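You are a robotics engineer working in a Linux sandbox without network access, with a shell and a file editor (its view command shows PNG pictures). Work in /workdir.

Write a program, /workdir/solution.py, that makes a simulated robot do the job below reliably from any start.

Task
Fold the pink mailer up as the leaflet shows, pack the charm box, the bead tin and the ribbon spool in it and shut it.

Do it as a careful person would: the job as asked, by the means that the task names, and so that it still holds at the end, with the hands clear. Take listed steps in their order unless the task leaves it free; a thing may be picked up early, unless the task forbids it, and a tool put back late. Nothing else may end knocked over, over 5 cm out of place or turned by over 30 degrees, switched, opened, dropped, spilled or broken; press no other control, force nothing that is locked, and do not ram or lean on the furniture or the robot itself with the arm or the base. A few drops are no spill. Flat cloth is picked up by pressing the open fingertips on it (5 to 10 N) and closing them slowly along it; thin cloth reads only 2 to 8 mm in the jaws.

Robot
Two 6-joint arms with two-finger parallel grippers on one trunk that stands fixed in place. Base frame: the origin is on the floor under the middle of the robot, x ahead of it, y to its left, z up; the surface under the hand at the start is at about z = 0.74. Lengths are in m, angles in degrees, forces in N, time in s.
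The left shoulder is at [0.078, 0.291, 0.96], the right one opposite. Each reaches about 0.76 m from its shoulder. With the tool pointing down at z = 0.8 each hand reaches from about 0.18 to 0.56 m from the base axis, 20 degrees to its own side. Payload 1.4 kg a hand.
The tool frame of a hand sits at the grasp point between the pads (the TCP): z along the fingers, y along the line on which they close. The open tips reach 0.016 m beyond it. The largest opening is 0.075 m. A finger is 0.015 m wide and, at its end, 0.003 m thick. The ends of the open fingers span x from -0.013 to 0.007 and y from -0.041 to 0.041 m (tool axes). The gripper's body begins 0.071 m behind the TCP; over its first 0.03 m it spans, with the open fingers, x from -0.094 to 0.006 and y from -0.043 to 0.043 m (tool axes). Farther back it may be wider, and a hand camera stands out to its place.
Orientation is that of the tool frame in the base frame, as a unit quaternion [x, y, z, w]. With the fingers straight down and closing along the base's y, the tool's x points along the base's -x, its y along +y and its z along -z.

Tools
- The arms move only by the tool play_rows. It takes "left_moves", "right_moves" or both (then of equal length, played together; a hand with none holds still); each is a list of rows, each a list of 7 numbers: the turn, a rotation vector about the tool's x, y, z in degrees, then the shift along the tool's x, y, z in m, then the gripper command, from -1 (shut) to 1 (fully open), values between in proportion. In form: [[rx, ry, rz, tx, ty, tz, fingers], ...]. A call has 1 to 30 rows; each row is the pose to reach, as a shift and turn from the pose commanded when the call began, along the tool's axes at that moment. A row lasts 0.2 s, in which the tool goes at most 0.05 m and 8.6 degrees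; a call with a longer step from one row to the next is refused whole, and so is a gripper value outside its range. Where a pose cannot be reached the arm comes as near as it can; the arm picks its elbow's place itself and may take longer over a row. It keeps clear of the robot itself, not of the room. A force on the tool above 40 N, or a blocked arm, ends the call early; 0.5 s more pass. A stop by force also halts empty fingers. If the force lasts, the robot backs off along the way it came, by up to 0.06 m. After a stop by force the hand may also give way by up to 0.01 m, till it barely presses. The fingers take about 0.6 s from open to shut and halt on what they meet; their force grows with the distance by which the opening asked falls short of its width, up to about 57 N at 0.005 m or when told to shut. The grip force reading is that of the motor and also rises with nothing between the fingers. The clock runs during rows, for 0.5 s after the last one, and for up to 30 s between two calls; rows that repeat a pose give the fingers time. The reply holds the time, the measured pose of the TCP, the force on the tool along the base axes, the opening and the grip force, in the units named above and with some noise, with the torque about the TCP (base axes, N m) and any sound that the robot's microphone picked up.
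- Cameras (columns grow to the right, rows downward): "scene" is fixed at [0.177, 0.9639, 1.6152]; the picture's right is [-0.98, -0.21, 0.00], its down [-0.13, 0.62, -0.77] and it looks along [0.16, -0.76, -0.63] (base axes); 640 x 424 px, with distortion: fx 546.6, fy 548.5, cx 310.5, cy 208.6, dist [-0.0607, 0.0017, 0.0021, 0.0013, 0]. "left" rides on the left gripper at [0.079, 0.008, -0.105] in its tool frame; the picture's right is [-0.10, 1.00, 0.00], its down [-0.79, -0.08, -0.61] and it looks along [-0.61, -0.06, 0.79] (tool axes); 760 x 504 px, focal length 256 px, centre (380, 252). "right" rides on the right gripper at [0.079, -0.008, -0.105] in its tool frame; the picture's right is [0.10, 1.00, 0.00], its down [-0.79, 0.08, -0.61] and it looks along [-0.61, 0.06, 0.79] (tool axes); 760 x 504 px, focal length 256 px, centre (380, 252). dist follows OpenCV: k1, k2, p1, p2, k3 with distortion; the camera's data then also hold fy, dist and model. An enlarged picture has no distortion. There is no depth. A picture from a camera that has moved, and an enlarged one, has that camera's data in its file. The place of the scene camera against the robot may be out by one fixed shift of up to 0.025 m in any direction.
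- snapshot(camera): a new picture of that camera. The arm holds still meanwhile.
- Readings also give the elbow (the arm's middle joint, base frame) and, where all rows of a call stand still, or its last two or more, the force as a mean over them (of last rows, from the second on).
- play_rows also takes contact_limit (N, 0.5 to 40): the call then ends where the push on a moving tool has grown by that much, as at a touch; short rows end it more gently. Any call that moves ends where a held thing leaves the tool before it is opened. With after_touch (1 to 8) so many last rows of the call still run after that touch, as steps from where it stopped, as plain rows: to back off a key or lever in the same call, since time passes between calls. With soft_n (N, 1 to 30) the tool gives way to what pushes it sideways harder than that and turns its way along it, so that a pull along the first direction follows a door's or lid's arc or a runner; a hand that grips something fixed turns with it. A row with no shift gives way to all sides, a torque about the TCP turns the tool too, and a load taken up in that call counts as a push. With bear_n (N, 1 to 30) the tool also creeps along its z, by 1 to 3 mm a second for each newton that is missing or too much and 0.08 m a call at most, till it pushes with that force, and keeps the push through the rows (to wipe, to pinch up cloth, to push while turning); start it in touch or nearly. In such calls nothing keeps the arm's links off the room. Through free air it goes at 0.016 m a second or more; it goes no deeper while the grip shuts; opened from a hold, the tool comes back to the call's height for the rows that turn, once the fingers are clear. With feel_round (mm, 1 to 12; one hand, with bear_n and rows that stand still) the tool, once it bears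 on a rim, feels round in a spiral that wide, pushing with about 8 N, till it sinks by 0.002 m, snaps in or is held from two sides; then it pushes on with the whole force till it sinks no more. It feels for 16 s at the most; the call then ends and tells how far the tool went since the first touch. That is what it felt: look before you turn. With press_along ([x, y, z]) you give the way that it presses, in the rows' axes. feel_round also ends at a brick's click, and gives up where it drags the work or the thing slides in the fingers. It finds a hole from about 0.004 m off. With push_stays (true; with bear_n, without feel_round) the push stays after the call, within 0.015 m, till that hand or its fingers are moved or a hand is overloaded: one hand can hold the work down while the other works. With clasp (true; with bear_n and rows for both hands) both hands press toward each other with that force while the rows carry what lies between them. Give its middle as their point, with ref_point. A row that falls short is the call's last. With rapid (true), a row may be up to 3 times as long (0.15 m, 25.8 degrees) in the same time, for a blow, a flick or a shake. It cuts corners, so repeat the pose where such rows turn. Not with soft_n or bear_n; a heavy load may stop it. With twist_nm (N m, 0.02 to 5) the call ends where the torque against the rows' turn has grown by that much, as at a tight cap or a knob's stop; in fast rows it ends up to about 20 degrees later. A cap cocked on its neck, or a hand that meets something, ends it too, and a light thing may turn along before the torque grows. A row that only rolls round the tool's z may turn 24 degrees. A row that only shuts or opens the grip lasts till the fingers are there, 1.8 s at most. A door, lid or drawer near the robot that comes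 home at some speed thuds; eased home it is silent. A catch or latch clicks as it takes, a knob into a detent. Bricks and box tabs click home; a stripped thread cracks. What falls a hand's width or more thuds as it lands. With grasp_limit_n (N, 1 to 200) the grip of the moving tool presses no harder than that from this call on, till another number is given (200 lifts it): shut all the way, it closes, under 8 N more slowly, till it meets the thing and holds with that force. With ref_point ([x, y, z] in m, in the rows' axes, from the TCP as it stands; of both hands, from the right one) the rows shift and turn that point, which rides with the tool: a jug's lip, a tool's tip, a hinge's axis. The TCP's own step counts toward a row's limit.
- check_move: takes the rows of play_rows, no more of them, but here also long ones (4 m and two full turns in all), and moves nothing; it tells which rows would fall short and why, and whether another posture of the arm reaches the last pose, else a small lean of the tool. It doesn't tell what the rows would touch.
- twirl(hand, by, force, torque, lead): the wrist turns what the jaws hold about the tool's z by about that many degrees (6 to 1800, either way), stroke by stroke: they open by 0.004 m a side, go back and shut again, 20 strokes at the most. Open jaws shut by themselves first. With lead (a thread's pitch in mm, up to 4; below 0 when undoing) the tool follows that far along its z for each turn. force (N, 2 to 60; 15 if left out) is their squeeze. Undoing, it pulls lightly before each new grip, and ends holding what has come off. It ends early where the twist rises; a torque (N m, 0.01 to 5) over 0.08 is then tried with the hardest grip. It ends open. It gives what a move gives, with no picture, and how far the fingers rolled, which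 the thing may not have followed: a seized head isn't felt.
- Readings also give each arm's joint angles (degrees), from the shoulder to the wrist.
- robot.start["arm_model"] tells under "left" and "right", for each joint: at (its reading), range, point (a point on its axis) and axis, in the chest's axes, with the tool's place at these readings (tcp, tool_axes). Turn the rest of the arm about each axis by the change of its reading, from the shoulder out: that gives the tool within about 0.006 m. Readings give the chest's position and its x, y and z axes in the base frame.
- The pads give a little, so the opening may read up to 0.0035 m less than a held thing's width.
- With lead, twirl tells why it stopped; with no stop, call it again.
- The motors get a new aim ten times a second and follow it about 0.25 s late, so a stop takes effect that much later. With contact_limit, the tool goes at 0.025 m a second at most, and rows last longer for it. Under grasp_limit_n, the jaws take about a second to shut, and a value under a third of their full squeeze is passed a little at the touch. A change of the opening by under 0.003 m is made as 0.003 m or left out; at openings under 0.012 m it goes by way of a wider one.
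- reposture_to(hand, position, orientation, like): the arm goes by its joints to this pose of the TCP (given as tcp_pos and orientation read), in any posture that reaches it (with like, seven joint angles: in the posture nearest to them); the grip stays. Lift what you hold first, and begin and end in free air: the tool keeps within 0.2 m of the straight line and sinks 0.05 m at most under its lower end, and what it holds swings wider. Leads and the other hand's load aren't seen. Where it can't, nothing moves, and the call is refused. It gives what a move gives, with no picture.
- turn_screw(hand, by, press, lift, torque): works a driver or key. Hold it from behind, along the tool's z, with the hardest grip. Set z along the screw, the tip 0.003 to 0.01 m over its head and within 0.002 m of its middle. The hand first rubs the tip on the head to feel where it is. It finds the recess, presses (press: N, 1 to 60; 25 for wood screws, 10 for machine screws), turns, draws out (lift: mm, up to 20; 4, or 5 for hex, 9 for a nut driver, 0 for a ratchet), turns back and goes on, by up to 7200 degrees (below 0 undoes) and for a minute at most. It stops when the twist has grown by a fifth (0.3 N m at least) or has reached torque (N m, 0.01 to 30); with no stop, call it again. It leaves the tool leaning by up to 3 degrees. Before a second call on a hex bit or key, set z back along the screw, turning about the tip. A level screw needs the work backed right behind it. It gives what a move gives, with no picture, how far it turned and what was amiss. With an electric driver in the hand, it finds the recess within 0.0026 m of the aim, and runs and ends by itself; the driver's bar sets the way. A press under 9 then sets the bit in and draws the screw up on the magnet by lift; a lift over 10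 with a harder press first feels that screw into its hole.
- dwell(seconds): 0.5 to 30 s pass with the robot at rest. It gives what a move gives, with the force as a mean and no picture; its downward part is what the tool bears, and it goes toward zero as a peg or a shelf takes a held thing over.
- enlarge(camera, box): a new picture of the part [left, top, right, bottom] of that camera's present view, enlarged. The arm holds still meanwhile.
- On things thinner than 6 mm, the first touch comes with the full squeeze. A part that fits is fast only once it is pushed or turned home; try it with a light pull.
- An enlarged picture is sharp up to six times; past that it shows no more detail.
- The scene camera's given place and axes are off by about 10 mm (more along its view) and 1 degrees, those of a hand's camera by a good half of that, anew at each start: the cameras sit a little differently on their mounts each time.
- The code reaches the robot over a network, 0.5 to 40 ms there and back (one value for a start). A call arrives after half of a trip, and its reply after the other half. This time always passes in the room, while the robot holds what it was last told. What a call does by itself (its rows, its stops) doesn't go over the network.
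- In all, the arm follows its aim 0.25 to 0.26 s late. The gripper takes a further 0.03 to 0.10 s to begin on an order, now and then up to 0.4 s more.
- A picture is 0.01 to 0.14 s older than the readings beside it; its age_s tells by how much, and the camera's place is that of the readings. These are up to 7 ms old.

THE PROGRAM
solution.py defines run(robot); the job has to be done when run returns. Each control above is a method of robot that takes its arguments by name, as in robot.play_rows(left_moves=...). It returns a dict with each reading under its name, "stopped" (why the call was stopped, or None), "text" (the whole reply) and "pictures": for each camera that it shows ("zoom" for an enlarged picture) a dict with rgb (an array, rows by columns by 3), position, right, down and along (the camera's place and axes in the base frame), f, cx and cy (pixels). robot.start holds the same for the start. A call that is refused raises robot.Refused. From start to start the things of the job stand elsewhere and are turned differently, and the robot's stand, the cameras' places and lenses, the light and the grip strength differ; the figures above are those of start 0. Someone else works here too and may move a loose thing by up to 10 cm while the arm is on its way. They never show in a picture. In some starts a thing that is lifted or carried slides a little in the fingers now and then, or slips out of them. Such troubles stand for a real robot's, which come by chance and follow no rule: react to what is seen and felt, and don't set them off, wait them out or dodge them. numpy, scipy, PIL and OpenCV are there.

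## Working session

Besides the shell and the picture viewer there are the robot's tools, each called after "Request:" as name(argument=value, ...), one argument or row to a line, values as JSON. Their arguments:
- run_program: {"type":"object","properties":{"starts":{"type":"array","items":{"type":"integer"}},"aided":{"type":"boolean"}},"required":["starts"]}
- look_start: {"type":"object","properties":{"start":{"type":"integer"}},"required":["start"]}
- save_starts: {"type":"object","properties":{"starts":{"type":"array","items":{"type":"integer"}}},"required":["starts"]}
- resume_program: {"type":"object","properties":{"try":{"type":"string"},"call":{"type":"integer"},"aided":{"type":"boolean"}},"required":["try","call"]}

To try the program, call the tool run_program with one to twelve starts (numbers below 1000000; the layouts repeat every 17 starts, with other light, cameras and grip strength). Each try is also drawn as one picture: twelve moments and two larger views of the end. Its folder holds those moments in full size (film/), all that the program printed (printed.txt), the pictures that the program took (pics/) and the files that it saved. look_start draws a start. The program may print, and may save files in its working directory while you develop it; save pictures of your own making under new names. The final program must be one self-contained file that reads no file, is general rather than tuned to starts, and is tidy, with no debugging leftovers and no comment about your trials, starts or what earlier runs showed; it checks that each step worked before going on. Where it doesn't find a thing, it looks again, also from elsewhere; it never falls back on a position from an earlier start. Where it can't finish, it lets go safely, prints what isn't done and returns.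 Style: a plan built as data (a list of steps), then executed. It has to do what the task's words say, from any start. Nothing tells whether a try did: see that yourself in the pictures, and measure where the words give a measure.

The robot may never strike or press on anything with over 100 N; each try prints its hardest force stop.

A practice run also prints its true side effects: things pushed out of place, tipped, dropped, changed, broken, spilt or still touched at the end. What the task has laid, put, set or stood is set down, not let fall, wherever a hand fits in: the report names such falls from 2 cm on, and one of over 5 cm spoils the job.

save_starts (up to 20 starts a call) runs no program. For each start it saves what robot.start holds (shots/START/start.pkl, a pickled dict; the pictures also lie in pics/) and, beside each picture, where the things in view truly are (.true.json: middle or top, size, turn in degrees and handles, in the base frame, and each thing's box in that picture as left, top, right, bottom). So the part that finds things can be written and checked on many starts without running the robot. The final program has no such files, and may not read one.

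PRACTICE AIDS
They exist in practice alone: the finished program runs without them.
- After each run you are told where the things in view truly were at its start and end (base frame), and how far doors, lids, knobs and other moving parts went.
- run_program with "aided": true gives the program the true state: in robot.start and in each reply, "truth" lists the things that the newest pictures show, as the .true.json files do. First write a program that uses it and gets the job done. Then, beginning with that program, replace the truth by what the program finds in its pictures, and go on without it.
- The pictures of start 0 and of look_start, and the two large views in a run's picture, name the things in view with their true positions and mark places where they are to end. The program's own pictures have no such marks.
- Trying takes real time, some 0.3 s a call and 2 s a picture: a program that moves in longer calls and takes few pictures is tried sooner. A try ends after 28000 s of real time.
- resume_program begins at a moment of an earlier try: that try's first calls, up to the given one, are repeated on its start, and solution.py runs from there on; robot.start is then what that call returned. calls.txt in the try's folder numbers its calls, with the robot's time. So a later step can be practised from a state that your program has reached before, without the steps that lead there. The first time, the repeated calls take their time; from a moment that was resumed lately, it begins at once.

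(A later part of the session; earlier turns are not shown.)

```bash
cd /workdir; ls; ls src dev; wc -l src/*.py; cat solution.py
```

```text
ba0.py
cal0.py
cal1.py
cal2.py
dev
dry.sh
fr.py
geo0.py
lg.sh
mont.py
old
pics
rect0.py
runs
shots
solution.py
src
start0
t_guess.py
dev:
__pycache__
body.pkl
body2.pkl
bot.py
dry.py
dv.py
ed.py
ex.py
fit_body.py
fit_body2.py
fit_body3.py
fit_body4.py
kin.py
layouts.py
pin.py
plan.py
reach.py
show.py
ti.py
tt.py
vis0.py

src:
a_geom.py
b_arm.py
c_box.py
c_vision.py
d_blank.py
e_track.py
f_items.py
g_bench.py
h_fold.py
i_pack.py
j_shut.py
z_plan.py
  125 src/a_geom.py
  247 src/b_arm.py
   63 src/c_box.py
  113 src/c_vision.py
  112 src/d_blank.py
  195 src/e_track.py
   65 src/f_items.py
  240 src/g_bench.py
  300 src/h_fold.py
  185 src/i_pack.py
  100 src/j_shut.py
   82 src/z_plan.py
 1827 total
import sys; sys.path.insert(0,'/workdir/dev')
from dv import *
run=dev(max_tries=2)
```

```bash
cd /workdir; cat src/a_geom.py src/b_arm.py
```

```text
from collections import Counter, namedtuple
from copy import copy
from functools import partial
from itertools import product

import cv2
import numpy as np
from scipy.linalg import block_diag
from scipy.ndimage import map_coordinates
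from scipy.optimize import least_squares
from scipy.spatial.transform import Rotation

SIDES = ("left", "right")
SIGN = {"left": 1, "right": -1}
OTHER = {"left": "right", "right": "left"}
TABLE = 0.740
X, Y, Z = np.eye(3)


class Trouble(Exception):
    """A step did not come out as it should."""


# ---------------------------------------------------------------- geometry

def unit(v):
    v = np.asarray(v, float)
    return v / np.linalg.norm(v)


def sin(degrees):
    return np.sin(np.radians(degrees))


def cos(degrees):
    return np.cos(np.radians(degrees))


def blend(x, xs, rows):
    """Rows given at xs, interpolated at x."""
    return np.array([np.interp(x, xs, column) for column in np.transpose(rows)])


def pose(R=None, p=(0, 0, 0)):
    T = np.eye(4)
    if R is not None:
        T[:3, :3] = R
    T[:3, 3] = p
    return T


def inv(T):
    return pose(T[:3, :3].T, -T[:3, :3].T @ T[:3, 3])


def app(T, points):
    return np.asarray(points, float) @ T[:3, :3].T + T[:3, 3]


def app_each(poses, point):
    return (np.asarray(poses) @ np.r_[point, 1])[:, :3]


def rot(axis, degrees):
    x, y, z = unit(axis)
    K = np.array([[0, -z, y], [z, 0, -x], [-y, x, 0]])
    return np.eye(3) + sin(degrees) * K + (1 - cos(degrees)) * K @ K


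def about(point, axis, degrees):
    R = rot(axis, degrees)
    return pose(R, point - R @ np.asarray(point, float))


def rotvec(R):
    return Rotation.from_matrix(R).as_rotvec()


def nudge(v):
    """The pose of a turn v[:3] (degrees) and a shift v[3:] (mm)."""
    return pose(Rotation.from_rotvec(v[:3], degrees=True).as_matrix(), np.asarray(v[3:]) / 1000)


def frame(z, x):
    """Axes with the given z, and an x as near the given one as may be."""
    z, x = unit(z), np.asarray(x, float)
    x = unit(x - z * (x @ z))
    return np.column_stack([x, np.cross(z, x), z])


def between(A, B, t):
    turn = Rotation.from_rotvec(t * rotvec(A[:3, :3].T @ B[:3, :3])).as_matrix()
    return pose(A[:3, :3] @ turn, A[:3, 3] + t * (B[:3, 3] - A[:3, 3]))


def apart(A, B):
    """Distance and angle between two poses."""
    return np.linalg.norm(A[:3, 3] - B[:3, 3]), np.degrees(np.linalg.norm(rotvec(A[:3, :3].T @ B[:3, :3])))


def shifted(T, by):
    return pose(None, by) @ T


def back(T, distance):
    return T @ pose(None, (0, 0, -distance))


def bearing(v):
    return np.degrees(np.arctan2(v[1], v[0]))


def on_table(x, y, yaw):
    return pose(rot(Z, yaw), (x, y, TABLE))


def heading(T):
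    return bearing(T[:, 0])


def downward(p, yaw=0.0, pitch=0.0, roll=0.0):
    """A tool pose with the fingers down, then leant forward (pitch) and to the left (roll), and turned."""
    return pose(rot(Z, yaw) @ rot(Y, -pitch) @ rot(X, roll) @ frame(-Z, -X), p)


# ---------------------------------------------------------------- arms

JOINTS = [0, 1, 3, 4, 5, 6]
WRIST = (-0.044, 0, -0.167)                                 # places in the tool's axes
TIP = (0, 0, 0.016)
BULGES = [(0.084, 0, -0.118), (-0.078, 0, -0.085), WRIST]
PLATE = (0.175, 0.86)                                       # x and z of the upper front edge of the plate under the arms
JOINT_LAG = np.array([0.2, 0.75, 0.55, 0.45, 0.45, 0.38])   # degrees by which friction holds each joint back
STIFFNESS = np.array([80, 80, 80, 10, 10, 10])              # N m per radian
MOST_GIVE = (0.114, 18.5)                                   # with more than this (m, degrees) an arm counts as blocked
BACKLASH = np.array([0.16, 0.03, 0.0, 0.0, 0.0, 0.05])      # degrees by which each link trails its motor
# Expected spread of what is calibrated: camera mount, arm base, joint zeros, sag per N m.
SPREAD = np.array([0.8, 0.8, 0.8, 8, 8, 14, 0.3, 0.3, 0.3, 5, 5, 3, 1, 1, 1.5, 2, 1.5, 1, 0.1, 0.15, 0.4, 0.4])


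class Arm:
    """Kinematics of one arm, with the difference between where it reads and where it truly is."""

    def __init__(self, start, side):
        model = start["arm_model"][side]
        chest = pose(None, (0, 0, start["chest position"][2]))
        self.side = side
        self.rest = np.array(model["at"])[JOINTS]
        self.limits = np.array(model["range"])[JOINTS]
        self.points = app(chest, np.array(model["point"])[JOINTS])
        self.axes = np.array([unit(a) for a in np.array(model["axis"])[JOINTS]])
        self.tool = pose(frame(model["tool_axes"][2], model["tool_axes"][0]), app(chest, model["tcp"]))
        self.command = self.reading(start)
        picture = Picture(start["pictures"][side])
        self.given_mount, self.focal, self.centre = inv(self.command) @ picture.pose, picture.focal, picture.centre
        self.q = self.wanted = self.solve(self.command, self.rest)[0]
        self.lead = np.zeros(6)
        self.push = np.zeros(3)
        self.trailing = np.zeros(6)
        self.opening = start[side + "_gripper_width"]
        self.calibrate(np.zeros(len(SPREAD)))

    def calibrate(self, values):
        self.values = values
        self.mount = self.given_mount @ nudge(values[:6])
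        self.base = pose(None, self.points[0]) @ nudge(values[6:12]) @ pose(None, -self.points[0])
        self.zeros = values[12:18]
        self.sag = np.r_[0, values[18:22], 0]

    def reading(self, reply):
        return pose(Rotation.from_quat(reply[self.side + "_orientation"]).as_matrix(), reply[self.side + "_tcp_pos"])

    def chain(self, q):
        """The tool's pose, and a point and the direction of each joint's axis."""
        T, points, axes = np.eye(4), [], []
        for point, axis, turn in zip(self.points, self.axes, q - self.rest):
            points.append(app(T, point))
            axes.append(T[:3, :3] @ axis)
            T = T @ about(point, axis, turn)
        return T @ self.tool, np.array(points), np.array(axes)

    def solve(self, T, q):
        """Joint angles near q that read as the pose T, and by how much they miss it."""
        q = np.array(q, float)
        for _ in range(30):
            now, points, axes = self.chain(q)
            miss = np.r_[T[:3, 3] - now[:3, 3], 0.2 * rotvec(T[:3, :3] @ now[:3, :3].T)]
            if np.linalg.norm(miss) < 2e-5:
                break
            J = np.vstack([np.cross(axes, now[:3, 3] - points).T, 0.2 * axes.T])
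            step = np.linalg.solve(J.T @ J + 1e-5 * np.eye(6), J.T @ miss)
            q += np.degrees(step * min(1, 0.4 / np.abs(step).max()))
            q[2] = np.clip(q[2], 1, 178)
        return q, np.linalg.norm(miss)

    def weight(self, q):
        """The torque that the links' weight puts on each joint."""
        T, points, axes = self.chain(q)
        middles = np.vstack([(points[1:4] + points[2:5]) / 2, app(T, [(-0.044, 0, -0.15), (-0.035, 0, -0.085)])])
        pull = np.outer([1.4, 1.0, 0.45, 0.4, 0.7], -9.8 * Z)
        torques = np.einsum("jlk,jk->jl", np.cross(middles[None] - points[:, None], pull[None]), axes)
        return (torques * np.triu(np.ones((6, 5)), -1)).sum(1)

    def true_pose(self, q, trailing=0.0, weight=None):
        weight = self.weight(q) if weight is None else weight
        return self.base @ self.chain(q + self.zeros + self.sag * weight - BACKLASH * trailing)[0]

    def joints_for(self, T, near):
        """The readings at which the tool truly has the pose T, and the degrees left to the nearest joint stop."""
        q, miss = self.solve(inv(self.base) @ T, near + self.zeros)
        q = q - self.zeros - self.sag * self.weight(q)
        room = np.minimum(q - self.limits[:, 0], self.limits[:, 1] - q)
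        room[2] -= 15
        return q, (room.min() if miss < 1e-3 else -90.0)

    def give(self, q, force):
        """The degrees by which the joints give way when the fingertips push with this force."""
        T, points, axes = self.chain(q)
        return np.degrees(np.cross(axes, app(T, TIP) - points) @ force / STIFFNESS)

    def felt(self):
        """The force with which the fingertips push, as the joints' give tells it."""
        T, points, axes = self.chain(self.q)
        levers = np.cross(axes, app(T, TIP) - points) / (STIFFNESS * JOINT_LAG)[:, None]
        return self.push + np.linalg.lstsq(levers, np.radians(self.wanted - self.q) / JOINT_LAG, rcond=None)[0]

    def posture(self, T):
        swivel = bearing(app(T, WRIST) - self.points[0]) * self.axes[0, 2]
        return self.joints_for(T, np.array([swivel, 30, 100, 50, 90, 0]))

    def room(self, T):
        """The degrees left to the nearest joint stop, or the millimetres between the hand and the robot's own plate."""
        x, _, z = app(T, BULGES).T
        return min(self.posture(T)[1], 1000 * np.hypot(np.maximum(x - PLATE[0], 0), np.maximum(z - PLATE[1], 0)).min() - 20)

    def swing(self, goals):
        """Poses on the way to each goal in turn along which the joints turn evenly."""
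        path, q = [], self.wanted
        for goal in goals:
            before, q = q, self.posture(goal)[0]
            count = int(np.abs(q - before).max() / 12) + 1
            path += [self.true_pose(before + (q - before) * k / count) for k in range(1, count)] + [goal]
        return path

    @property
    def pose(self):
        return self.true_pose(self.q, self.trailing)

    @property
    def aim(self):
        return self.true_pose(self.wanted)


class Rig:
    """The robot, moved in true poses of the tools."""

    def __init__(self, robot):
        self.robot = robot
        self.reply = robot.start
        self.clicks = 0
        self.arms = {side: Arm(robot.start, side) for side in SIDES}

    def call(self, name, **arguments):
        reply = getattr(self.robot, name)(**arguments)
        if "clock" in reply:
            self.reply = reply
            self.clicks += sum(line.count("click") for line in reply["text"].splitlines() if line.startswith("heard"))
            for arm in self.arms.values():
                arm.q = arm.solve(arm.reading(reply), np.array(reply[arm.side + "_joint angles"])[JOINTS])[0]
        return reply

    def width(self, side):
        return self.reply[side + "_gripper_width"]

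    def plan_rows(self, arm, path, pushes, step):
        """For each row on the way through the poses of path: joints wanted, their lead, the push and the command."""
        rows, last, q, lead, pushed, command = [], arm.aim, arm.wanted, arm.lead, arm.push, arm.command
        for goal, push in zip(path, np.broadcast_to(pushes, (len(path), 3))):
            distance, angle = apart(last, goal)
            change = np.linalg.norm(push - pushed)
            count = int(np.ceil(max((distance + 0.002 * change) / step, (angle + change) / min(6.0, 400 * step), 1e-3)))
            for t in np.arange(1, count + 1) / count:
                new, room = arm.joints_for(between(last, goal, t), q)
                if room < -6:
                    raise Trouble(f"the {arm.side} hand cannot reach {np.round(goal[:3, 3], 3)}")
                force = pushed + t * (push - pushed)
                lead = np.clip(lead + 2 * (new - q), -JOINT_LAG, JOINT_LAG)
                q = new
                force = force / max(1, *np.divide(apart(arm.chain(q)[0], arm.chain(q + arm.give(q, force))[0]), MOST_GIVE))
                before, command = command, arm.chain(q + lead + arm.give(q, force))[0]
                parts = int(max(np.divide(apart(before, command), (0.045, 8)))) + 1
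                rows += [(q, lead, force, between(before, command, (k + 1) / parts)) for k in range(parts)]
            last, pushed = goal, push
        return rows

    def move(self, paths, pushes=None, step=0.03, opening=None, linger=0, carrying=False, **options):
        """Take the hands along their paths (side: poses), pushing as told (side: forces). The other keeps on as it is."""
        plans = {side: [(arm.wanted, arm.lead, arm.push, arm.command)] for side, arm in self.arms.items()}
        for side, path in paths.items():
            plans[side] = self.plan_rows(self.arms[side], np.reshape(path, (-1, 4, 4)), (pushes or {}).get(side, 0.0), step)
            if opening is not None:
                self.arms[side].opening = opening
        count = max(map(len, plans.values())) + linger
        for plan in plans.values():
            plan += plan[-1:] * (count - len(plan))
        for first in range(0, count, 30):
            parts = {side: plan[first:first + 30] for side, plan in plans.items()}
            for _ in range(3):
                stopped = self.play(parts, options)
                if not stopped:
                    break
                if carrying or "left the tool" not in stopped:
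                    raise Trouble(stopped)
                parts = self.rest_of(parts)

    def play(self, parts, options):
        moves = {side + "_moves": self.as_rows(self.arms[side], part) for side, part in parts.items()}
        check = self.call("check_move", **moves)["text"]
        if "fall short" in check:
            raise Trouble(check)
        stopped = self.call("play_rows", **moves, **options)["stopped"]
        for side, part in parts.items():
            self.note_command(self.arms[side], part, stopped)
        return stopped

    def rest_of(self, parts):
        """The rows that are left after a stop, led up to from the present commands."""
        misses = [[np.dot(apart(self.arms[side].chain(row[0])[0], self.arms[side].command), (1, 0.002)) for row in part]
                  for side, part in parts.items()]
        first, rest = np.sum(misses, axis=0).argmin(), {}
        for side, part in parts.items():
            *state, command = part[first]
            lead_in = [(*state, between(self.arms[side].command, command, t)) for t in (0.25, 0.5, 0.75)]
            rest[side] = (lead_in + part[first:])[-30:]
        return rest

    @staticmethod
    def as_rows(arm, part):
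        fingers = float(np.clip(arm.opening / 0.0375 - 1, -1, 1))
        steps = [inv(arm.command) @ row[-1] for row in part]
        return [[*np.degrees(rotvec(T[:3, :3])).tolist(), *T[:3, 3].tolist(), fingers] for T in steps]

    def note_command(self, arm, part, stopped):
        """After a stop the robot takes the measured pose for its command."""
        if stopped:
            arm.wanted, arm.lead, arm.push, arm.command = arm.q, np.zeros(6), np.zeros(3), arm.reading(self.reply)
        else:
            arm.wanted, arm.lead, arm.push, arm.command = part[-1]
        arm.trailing = arm.lead / JOINT_LAG

    def go(self, side, path, push=0.0, **options):
        self.move({side: path}, {side: push}, **options)

    def travel(self, side, goals, **options):
        self.go(side, self.arms[side].swing(np.reshape(goals, (-1, 4, 4))), **options)

    def fingers(self, side, opening, **options):
        arm = self.arms[side]
        self.go(side, arm.aim, arm.push, opening=opening, linger=2, **options)
        return self.width(side)

    def look(self, side, box=None):
        """A picture from a hand's camera, with the calibrated pose of that camera."""
        if box is None:
            picture = Picture(self.call("snapshot", camera=side)["pictures"][side])
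        else:
            picture = Picture(self.call("enlarge", camera=side, box=box)["pictures"]["zoom"])
        arm = self.arms[side]
        picture.pose = arm.pose @ arm.mount
        return picture
```

```bash
cd /workdir; cat src/g_bench.py src/z_plan.py dev/dv.py
```

```text
# ---------------------------------------------------------------- what the hands can do to the mailer

PARKED = {"left": downward((0.28, 0.33, 0.97)), "right": downward((0.28, -0.45, 0.97))}

# Where on the table the arms do each step best: x, y, heading, and what of the mailer lies flat meanwhile.
CROSS, BOX = rectangle(0.06, 0.222), rectangle(0.065, 0.095)
STATIONS = {"pry": (0.375, -0.195, -26, OUTLINE),
            "fold": (0.375, -0.12, -65, OUTLINE[OUTLINE[:, 0] > -0.06]),
            "right ears": (0.375, -0.195, -9, CROSS),
            "left ears": (0.36, -0.195, -3, CROSS),
            "right side": (0.362, -0.195, 4, CROSS),
            "left side": (0.368, -0.185, -2, BOX),
            "pack": (0.33, -0.035, -12, np.array(mirrored([(0.11, 0.14), (0.06, 0.14), (-0.065, 0.1)]))),
            "wings": (0.33, -0.08, 13, BOX),
            "shut": (0.468, -0.095, -11, BOX)}


def grip(x, y, lean, flip):
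    """The tool's pose in a panel's axes, with its tips at x, y. Without lean (toward y) they point at the crease."""
    z = np.array([-cos(lean), sin(lean), 0])
    R = np.column_stack([np.cross(flip * Z, z), flip * Z, z])
    return pose(R, np.array([x, y, 0]) - R @ TIP)


class Bench(Rig):
    """The robot at the mailer, whose pose is self.M. Points, directions and forces are given in the mailer's axes."""

    def __init__(self, robot):
        super().__init__(robot)
        self.M, self.angles = None, {}
        self.sure = False                         # whether the last look bore that out
        self.latched = set()                      # the sides whose tabs have clicked in
        self.holder = None                        # the hand that holds the mailer down, and its force
        self.busy = dict.fromkeys(SIDES, False)   # the hands that are at the mailer
        self.tray, self.edge = None, None         # the tray's pose, and an x at which there is table for certain
        self.tries, self.attempt = Counter(), 1

    def demand(self, condition, otherwise):
        if not condition:
            raise Trouble(otherwise)

    def manages(self, what, action, *arguments):
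        try:
            action(*arguments)
        except (Trouble, self.robot.Refused) as trouble:
            print(f"Trouble as it went to {what}: {trouble}")
            return False
        return True

    def perform(self, step):
        """Try a step, take the hands off if it goes wrong, and look at what has come of it."""
        self.tries[step.what] += 1
        self.attempt = self.tries[step.what]
        if not self.manages(step.what, step.action, self):
            self.manages("let go", self.stand_off)
        if self.M is not None and not self.manages("look", self.see, step.outcome):
            self.manages("raise the hands", self.rise)
            self.manages("look", self.see, step.outcome)

    def angle(self, name):
        return self.angles.get(name, 0.0)

    def vec(self, v):
        return np.asarray(v, float) @ self.M[:3, :3].T

    def panel(self, name, changes=None):
        """A panel's pose in the mailer's axes, with some creases at other angles than they have now."""
        return fold({**self.angles, **(changes or {})})[name]

    def place(self, name, changes=None, M=None):
        return (self.M if M is None else M) @ self.panel(name, changes)

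    def hand(self, point, z, x, at=TIP):
        """The tool's pose that has its point `at` on `point`, its z along z and its x about along x."""
        R = frame(z, x)
        return self.M @ pose(R, np.asarray(point, float) - R @ at)

    def off(self, T, by):
        return shifted(T, self.vec(by))

    # looking

    def viewpoint(self, side, target, offsets, askance=0):
        """A pose from which the camera faces the target, past the fingers: from the first offset (back, outward, up)
        that is in easy reach."""
        arm, best = self.arms[side], (-np.inf, None)
        for ahead, aside, up in offsets:
            sight = np.array([ahead, -SIGN[side] * aside, -up])
            for swivel in (0, 30, 60):
                R = frame(sight, rot(Z, SIGN[side] * swivel) @ (sight * (-1, -1, 0))) @ rot(X, SIGN[side] * askance) @ rot(Y, 19)
                T = pose(R, target - sight - R @ arm.mount[:3, 3])
                room = min(arm.room(T), 500 * (T[0, 3] - 0.2))
                if room > 12:
                    return T
                best = max(best, (room, T), key=lambda pair: pair[0])
        return best[1]

    def lookout(self, side, higher=0.0):
        offsets = product((0.13, 0.2, 0.07), (0.26 - higher, 0.33), (0.31 + higher, 0.26))
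        return self.viewpoint(side, app(self.M, (0.04, 0, 0.04)), offsets, 16)

    def see(self, outcome=None):
        """Bring the free hands to their lookouts and find the mailer's pose and its creases' angles anew; if in doubt,
        or if it has gone far, once more. The outcome holds the angles that creases were meant to take since the last look."""
        free = [side for side in SIDES if not self.busy[side]]
        for higher, margin in ((0, 0.04), (0.05, 0.15)):
            self.move({side: self.arms[side].swing([self.lookout(side, higher)]) for side in free}, step=0.04, linger=1)
            expected, around = self.M, np.vstack([self.outline(), self.outline(outcome)])
            self.estimate([self.look_at(side, around, margin) for side in free], outcome or {})
            if self.sure and apart(expected, self.M)[0] < 0.05:
                return

    def glance(self, side):
        """Make sure, from where the hand is, that the mailer has not been moved in the meantime."""
        if not any(self.busy.values()):
            self.demand(in_place(self.look(side), self.M, self.angles), "the mailer has been moved")

    def outline(self, changes=None):
        return np.vstack([app(self.M @ T, PANELS[name].corners) for name, T in fold({**self.angles, **(changes or {})}).items()])

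    def look_at(self, side, points, margin):
        """A picture enlarged to the surroundings of these points."""
        arm = self.arms[side]
        local = app(inv(arm.pose @ arm.mount), points)
        depth = np.maximum(local[:, 2:], 0.05)
        pixels, pad = arm.centre + arm.focal * local[:, :2] / depth, arm.focal * margin / depth
        low, high = (pixels - pad).min(0), (pixels + pad).max(0)
        half = arm.centre * min(1, ((high - low) / 2 / arm.centre).max())
        middle = np.clip((low + high) / 2, half, 2 * arm.centre - half)
        return self.look(side, np.r_[middle - half, middle + half].astype(int).tolist())

    def estimate(self, pictures, outcome):
        self.M, self.angles, agreement = track(pictures, self.M, self.angles, outcome, self.locked())
        self.sure = agreement > 0.75

    def locked(self):
        return [name for side in self.latched for name in side_wall(side)] + WINGS * int(self.angle("lid") > 45)

    # moving

    def clear(self, M, outline):
        """The pose M, as much farther to the right as it takes for the outline to stay clear of the tray."""
        points = edge_marks(np.c_[outline, 0 * outline[:, 0]])[0]
        while np.linalg.norm(np.maximum(np.abs(app(inv(self.tray) @ M, points)[:, :2]) - TRAY_HALF, 0), axis=1).min() < 0.012:
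            M = shifted(M, -0.005 * Y)
        return M

    def station(self, name):
        x, y, yaw, outline = STATIONS[name]
        return self.clear(on_table(max(x, self.edge + (0.1 if name == "pry" else 0.055)), y, yaw), outline)

    def is_at(self, name, distance=0.02, angle=6):
        return max(np.divide(apart(self.M, self.station(name)), (distance, angle))) < 1

    def route(self, name):
        goal = self.station(name)
        count = int(max(np.divide(apart(self.M, goal), (0.04, 12)))) + 1
        return [self.clear(between(self.M, goal, (k + 1) / count), STATIONS[name][3]) for k in range(count)]

    def carry(self, station):
        """Slide the mailer to a station with the hands that are at it."""
        if self.is_at(station, 0.006, 2):
            return
        way, held = self.route(station), {side: inv(self.M) @ self.arms[side].aim for side in SIDES if self.busy[side]}
        self.move({side: [M @ G for M in [self.M, *way]] for side, G in held.items()}, dict.fromkeys(held, -1 * Z), step=0.025, linger=1)
        self.M = way[-1]
        if self.holder:
            self.press(self.holder[0], self.arms[self.holder[0]].aim, self.holder[1])

    def approach(self, side, goals, opening):
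        """Bring a hand up to the mailer. The other one, unless it is at work there, makes room."""
        goals = {side: np.reshape(goals, (-1, 4, 4))}
        if not self.busy[OTHER[side]]:
            goals[OTHER[side]] = [PARKED[OTHER[side]]]
        self.arms[side].opening = opening
        self.move({side: self.arms[side].swing(poses) for side, poses in goals.items()}, linger=1)
        self.glance(side)
        self.busy[side] = True

    def leave(self, side, path, **options):
        self.go(side, path, **options)
        self.busy[side] = False
        if self.holder and self.holder[0] == side:
            self.holder = None

    def press(self, side, T, force):
        """Hold the mailer down with the hand at this pose."""
        self.go(side, T, -force * Z, step=0.015, linger=1)
        self.holder = side, force

    def work(self, side, path, pushes=0.0, opening=None, **options):
        """Move one hand, pushing as told; a hand that holds the mailer down leans against that push."""
        if opening is not None:
            self.arms[side].opening = opening
        path = np.reshape(path, (-1, 4, 4))
        paths, pushes = {side: path}, {side: self.vec(np.broadcast_to(pushes, (len(path), 3)))}
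        if self.holder and self.holder[0] != side:
            other, force = self.holder
            paths[other], pushes[other] = self.arms[other].aim, -force * Z - 0.5 * pushes[side][-1] * (1, 1, 0)
        self.move(paths, pushes, **options)

    def insist(self, side, stages, least, most):
        """Go to each stage's pose, pushing in its direction with the force that the hand felt last, within limits."""
        for T, direction in stages:
            force = np.clip(self.arms[side].felt() @ self.vec(direction), least, most)
            self.work(side, T, force * direction, step=0.015)

    def pinch(self, side, name, G, run_up=0.05, opening=0.04):
        T = self.place(name) @ G
        early = shifted(back(T, run_up + 0.02), 0.03 * Z)
        self.approach(side, [early] * int(self.arms[side].room(early) > 3) + [back(T, run_up)], opening)
        self.go(side, T, step=0.02, linger=1)
        self.demand(0.0012 < self.fingers(side, 0, grasp_limit_n=200) < 0.005, f"the {side} hand has missed the {name}")

    def let_go(self, side, run_up=0.07, opening=0.04):
        arm = self.arms[side]
        self.go(side, arm.aim)
        self.fingers(side, opening)
        self.leave(side, back(arm.aim, run_up))

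    def stand_off(self):
        """Take the hands off whatever they are at, out along their fingers and up."""
        for side in sorted(SIDES, key=lambda side: bool(self.holder) and self.holder[0] == side):
            arm = self.arms[side]
            if not self.busy[side]:
                continue
            self.manages("ease off", self.go, side, arm.pose)
            if self.width(side) > 0.001:
                self.manages("open the hand", self.fingers, side, min(self.width(side) + 0.015, 0.075))
            for distance, rise in ((0.06, 0.05), (0.06, 0.0), (0.03, 0.03), (0.0, 0.05)):
                out = back(arm.aim, distance)
                if self.manages("draw back", self.go, side, [out, shifted(out, rise * Z)]):
                    break
        self.busy, self.holder = dict.fromkeys(SIDES, False), None

    def rise(self):
        for side, arm in self.arms.items():
            self.manages("raise a hand", self.go, side, [back(arm.pose, 0.04), shifted(back(arm.pose, 0.04), 0.06 * Z)])


# ---------------------------------------------------------------- the job

class Job(Folding, Packing, Shutting):

    def survey(self):
        """Find the blank, and calibrate both arms on it."""
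        self.M, aside = None, 0.05 * (self.attempt - 1)
        self.move({side: self.arms[side].swing([shifted(PARKED[side], -SIGN[side] * aside * Y)]) for side in SIDES}, linger=1)
        mailer, score = find_blank([*map(self.look, SIDES), Picture(self.call("snapshot", camera="scene")["pictures"]["scene"])])
        self.demand(score > 0.5, "the blank is not to be seen")
        for side in ("right", "left"):
            self.travel(OTHER[side], PARKED[OTHER[side]])
            mailer = calibrate(self, side, mailer)
        self.M, self.angles, self.edge = mailer, {}, app(mailer, np.c_[OUTLINE, 0 * OUTLINE[:, 0]])[:, 0].min()

    def find_tray(self):
        target = np.array([0.42, 0.14 + 0.08 * (self.attempt // 2) * (-1) ** self.attempt, TABLE])
        self.travel("left", self.viewpoint("left", target, [(0.14, 0.1, 0.38), (0.1, 0.1, 0.33)]), linger=1)
        tray, score = find_tray([self.look("left")])
        self.demand(score > 0.45, "the tray is not to be seen")
        self.tray = tray


# A step: what it is, how it is done, the creases' angles that it should leave, how it is known to be done,
# the steps that have to hold before each try at it, and how often it is tried.
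Step = namedtuple("Step", "what action outcome done needs tries", defaults=((), 4))

SLIDE = Step("slide the blank between the hands", Job.slide, {}, lambda job: job.is_at("pry", 0.02, 7), tries=12)
SQUARE = Step("turn the mailer square to the robot", Job.turn_round, {}, lambda job: job.is_at("right ears", 0.06, 22))
EARS = {side: Step(f"fold the {side} ears in", partial(Job.fold_ears, side=side), ears(side, 98),
                   lambda job, side=side: job.side_is_up(side) or all(map(job.ear_is_in, ears(side, 0))), [SQUARE])
        for side in SIDES}
UPRIGHT = Step("stand both walls upright", Job.straighten, {"front wall": 88, "back wall": 81},
               lambda job: job.side_is_up("right") or (
                   job.angle("back wall") > 73 and job.angle("front wall") > 84 and job.is_at("right side")))
BRING = {station: Step(f"bring the box {where}", partial(Job.bring_box, station=station), {}, partial(Job.is_at, name=station))
         for station, where in (("pack", "to the tray"), ("wings", "between the hands"))}
PACKED = [Step(f"pack the {name}", partial(Job.pack, name=name), {}, partial(Job.is_packed, name=name), [BRING["pack"]], 7)
          for name in ITEMS]
WINGS_IN = Step("fold the lid's wings in", Job.fold_wings, {"lid": 27, **dict.fromkeys(WINGS, 86)}, Job.wings_are_in,
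                [*PACKED, BRING["wings"]])
TUCK = Step("tuck the flap in", Job.tuck, {"lid": 90, "tuck flap": 89}, Job.flap_is_in, [WINGS_IN])

PLAN = [
    Step("find the mailer", Job.survey, {}, lambda job: job.M is not None and job.sure),
    Step("find the tray", Job.find_tray, {}, lambda job: job.tray is not None),
    Step("pry the front of the blank up", Job.pry, {"back wall": 16, "tipped": 16},
         lambda job: job.angle("back wall") > 8, [SLIDE], 5),
    Step("start the back crease", Job.tip_up, {"back wall": 48, "tipped": 48}, lambda job: job.angle("back wall") > 32),
    Step("fold the front wall up", Job.fold_front, {"tipped": 0, "back wall": 44, "front wall": 85},
         lambda job: job.angle("front wall") > 70),
    Step("fold the back wall up", Job.fold_back, {"back wall": 80, "lid": -21}, lambda job: job.angle("back wall") > 68),
    EARS["right"],
    EARS["left"],
    *(Step(f"roll the {side} side wall over and lock it", partial(Job.fold_side, side=side),
           {**side_wall(side), "front wall": 89, "back wall": 90}, lambda job, side=side: side in job.latched, needs)
      for side, needs in (("right", [EARS["right"], UPRIGHT]), ("left", [EARS["left"]]))),
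    *PACKED,
    WINGS_IN,
    TUCK,
    Step("press the lid home", Job.press_lid, {"lid": 91, "tuck flap": 89}, lambda job: job.angle("lid") > 86, [TUCK]),
]


def due(job, step):
    """The step itself, or the first of those that it needs which does not hold."""
    return next((due(job, need) for need in step.needs if not need.done(job)), step)


def work_through(job, plan):
    for number, step in enumerate(plan):
        while not step.done(job):
            now = due(job, step)
            if job.tries[now.what] == now.tries:
                print(f"Could not {now.what}. Not done: {'; '.join(step.what for step in plan[number:])}.")
                return
            job.perform(now)
    print("The mailer is folded, packed and shut.")


def run(robot):
    work_through(Job(robot), PLAN)
import sys,glob,pickle,os,traceback,time,gzip
for _f in sorted(glob.glob('/workdir/src/*.py')): exec(compile(open(_f).read(),_f,'exec'),globals())
np.set_printoptions(suppress=True,linewidth=200,formatter={'float':lambda x:f'{x:g}','int':str})
ABB={'FW':'front wall','BW':'back wall','LID':'lid','TF':'tuck flap','TIP':'tipped'}
for _s in SIDES:
    for _n in ('front ear','back ear','outer wall','wall top','inner wall','lid wing'): ABB[(_s[0]+''.join(w[0] for w in _n.split())).upper()]=_s+' '+_n
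SH={v:k for k,v in ABB.items()}
def ang(**k): return {ABB[a]:v for a,v in k.items()}
def fa(A,ref=None,tol=1.5): return ' '.join(f'{SH[n]}={v:.0f}' for n,v in A.items() if abs(v-(ref or {}).get(n,0))>tol)
def fm(M): return f'({M[0,3]:.3f},{M[1,3]:.3f},{heading(M):.1f})'
def caller():
    st=[t for t in traceback.extract_stack() if '/src/' in t.filename and os.path.basename(t.filename)[0] in 'hijz' and t.name!='work_through']
    return f'{st[-1].name}:{st[-1].lineno}' if st else 'see'
def pack_pic(p): return dict(jpg=cv2.imencode('.png',p.rgb)[1],pose=p.pose,focal=p.focal,centre=p.centre,dist=p.distortion)
def unpack_pic(d):
    T=d['pose']; p=Picture(dict(rgb=cv2.imdecode(d['jpg'],1),along=T[:3,2],right=T[:3,0],position=T[:3,3],f=d['focal'][0],fy=d['focal'][1],cx=d['centre'][0],cy=d['centre'][1],dist=d['dist'])); return p
def true_tray(T):
    return on_table(*T['bead tin']['centre'][:2],bearing(np.subtract(T['charm box']['centre'],T['ribbon spool']['centre'])))
class Dev(Job):
    """logs; with truthful, uses the truth in place of the vision"""
    n=0; off_=None; tM=None; nd=0; stop_at=None
    def __init__(s,robot):
        s.tA={}; s.shown={}; s.T={}; Job.__init__(s,robot)
    def __getstate__(s):
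        d=dict(s.__dict__); d.pop('robot'); d['reply']={k:v for k,v in d['reply'].items() if k!='pictures'}; return d
    def call(s,name,**kw):
        r=Job.call(s,name,**kw); s.n+=1
        if 'truth' in r: s.take_truth(r['truth'])
        if name=='play_rows':
            for l in r['text'].split('\n'):
                if not l.startswith(('clock','left_','right_','chest','stops so','left joints','right joints')): print('    !',s.n,l[:160])
        return r
    def take_truth(s,truth):
        T={t['name']:t for t in truth}; s.T.update(T); s.fresh=T
        s.tA.update({n[12:]:t['now'] for n,t in T.items() if 'now' in t and n.startswith('pink mailer ')})
        if 'pink mailer' in T:
            m=T['pink mailer']; s.tilt=m['tilt']; s.tA['tipped']=m['tilt'] if m['tilt']>2 and s.tA.get('front wall',0)<50 else 0
        P=fold(s.tA); N=[n for n in('front wall','back wall','left outer wall','right outer wall','left front ear','right front ear','left back ear','right back ear') if 'pink mailer '+n in T]
        k=[n for n in N if 'wall' in n]
        if len(k)>1: N=k
        if len(N)<2: return
        A=np.array([P[n][:2,3] for n in N]); B=np.array([T['pink mailer '+n]['pivot'][:2] for n in N]); a=A-A.mean(0); c=B-B.mean(0)
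        yaw=np.degrees(np.arctan2((a[:,0]*c[:,1]-a[:,1]*c[:,0]).sum(),(a*c).sum()))
        s.tM=on_table(*(B.mean(0)-rot(Z,yaw)[:2,:2]@A.mean(0)),yaw)
    def move(s,paths,*a,**k):
        try: Job.move(s,paths,*a,**k)
        finally:
            if s.M is not None and caller()!='see':
                I=inv(s.M); o=f'{s.n:3d} {caller():16s}'
                for side in paths:
                    if len(paths)>1 and s.holder and s.holder[0]==side: continue
                    arm=s.arms[side]; p=app(I@arm.pose,TIP)*1000; e=app(I@arm.aim,TIP)*1000-p
                    o+=f' {side[0]}{np.round(p).astype(int)} e{np.round(e).astype(int)} f{np.round(I[:3,:3]@arm.felt(),1)} w{s.width(side)*1000:.1f}'
                if s.off_ is not None:
                    D=I@s.off_@s.tM; o+=f' |{D[0,3]*1000:.0f},{D[1,3]*1000:.0f},{heading(D):.0f} t{s.tilt} '+fa(s.tA,s.shown)
                    s.shown.update({n:v for n,v in s.tA.items() if abs(v-s.shown.get(n,0))>1.5})
                print(o)
    def dump(s,kind,**d):
        s.nd+=1; pickle.dump(dict(d,kind=kind,at=caller(),step=s.step,M=s.M,angles=dict(s.angles),tM=None if s.off_ is None else s.off_@s.tM,tA=dict(s.tA),T=dict(s.T),off=s.off_,tilt=getattr(s,'tilt',0),
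                                 hands={k:(a.pose,s.width(k),s.busy[k]) for k,a in s.arms.items()}),open(f'data_{s.n:04d}_{kind}.pkl','wb'))
    def estimate(s,pictures,outcome):
        if s.off_ is None and s.tM is not None: s.off_=s.M@inv(s.tM); print('calibrated',fm(s.M),'true',fm(s.tM))
        s.dump('box',pictures=[pack_pic(p) for p in pictures],outcome=outcome,locked=s.locked())
        t=time.process_time(); Job.estimate(s,pictures,outcome); o=f'  seen {fm(s.M)} {fa({n:v for n,v in s.angles.items() if n not in s.locked()},tol=4)} q{LAST["track"][2]:.2f} {time.process_time()-t:.0f}s'
        if s.tM is not None:
            D=inv(s.off_@s.tM)@s.M; o+=f' ERR {D[0,3]*1000:.1f},{D[1,3]*1000:.1f},{heading(D):.1f} '+fa({n:s.angle(n)-v for n,v in s.tA.items()},tol=4.5)
        print(o)
    def spot(s,p,name,around,reach):
        J=Job.spot(s,p,name,around,reach); t=s.T.get(name); o=f'   {name} q{LAST["match_item"][1]:.2f} '+(fm(J) if J is not None else 'NONE')+f' {np.round(s.stowed[name][:2]*1000) if name in s.stowed else ""}'
        if t and s.off_ is not None:
            I=app(s.off_,np.array(t['centre'])-.0085*Z); o+=f' true tilt {t["tilt"]} inbox {np.round(app(inv(s.off_@s.tM),I)*1000)}'+(f' err {np.round((J[:3,3]-I)*1000)}' if J is not None else '')
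        if J is None: s.dump('item',pictures=[pack_pic(p)],name=name)
        print(o); return J
    def perform(s,step):
        s.step=step.what
        if s.stop_at and s.stop_at in step.what: raise SystemExit
        s.top=LAST['top']; pickle.dump(s,open(f'state_{s.n:04d}.pkl','wb'))
        print(f"== {step.what} #{s.tries[step.what]+1} call {s.n} t={s.reply.get('clock',0):.0f}")
        if step.what in s.hooks: s.hooks[step.what](s)
        Job.perform(s,step)
        if 'tray' in step.what and 'find' in step.what and s.tray is not None: print('tray',fm(s.tray),' '.join(k+fm(s.station(k)) for k in STATIONS))
LAST={}; Dev.hooks={}
def _watch(name,show=None):
    f=globals()[name]
    def g(*a,**k):
        r=LAST[name]=f(*a,**k)
        if show: print('  ',name,show(r,*a))
        return r
    globals()[name]=g
for _n in ('track','match_item'): _watch(_n)
if not os.environ.get('QUIET') and not sys.argv[0].endswith(('tt.py','ti.py','dry.py')):
    _watch('find_blank',lambda r,*a:f'{fm(r[0])} {r[1]:.2f}'); _watch('find_tray',lambda r,*a:f'{fm(r[0])} {r[1]:.2f}'); _watch('calibrate',lambda r,rig,*a:f'{fm(r)} misfit {rig.misfit:.2f}')
_due=due
def due(job,step):
    if sys._getframe(1).f_code.co_name=='work_through': LAST['top']=[p.what for p in PLAN].index(step.what)
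    return _due(job,step)
def dev(resume=None,stop_at=None,first=None,hooks={}):
    def run(robot):
        out=sys.stdout; sys.stdout=open('log.txt','w',buffering=1); Dev.hooks=hooks
        try:
            if resume:
                s=pickle.load(open(glob.glob(f'/workdir/runs/{resume[0]}*/state_{resume[1]:04d}.pkl')[0],'rb')); s.robot=robot
            else: s=Dev(robot); s.top=0
            s.stop_at=stop_at
            if first: first(s)
            work_through(s,PLAN[s.top:])
        except SystemExit: pass
        except Exception as e:
            print('CRASH',repr(e)[:300],[(os.path.basename(t.filename),t.lineno) for t in traceback.extract_tb(e.__traceback__)][1:])
        sys.stdout=out; print(open('log.txt').read().split('\n')[-2][:200])
    return run
```

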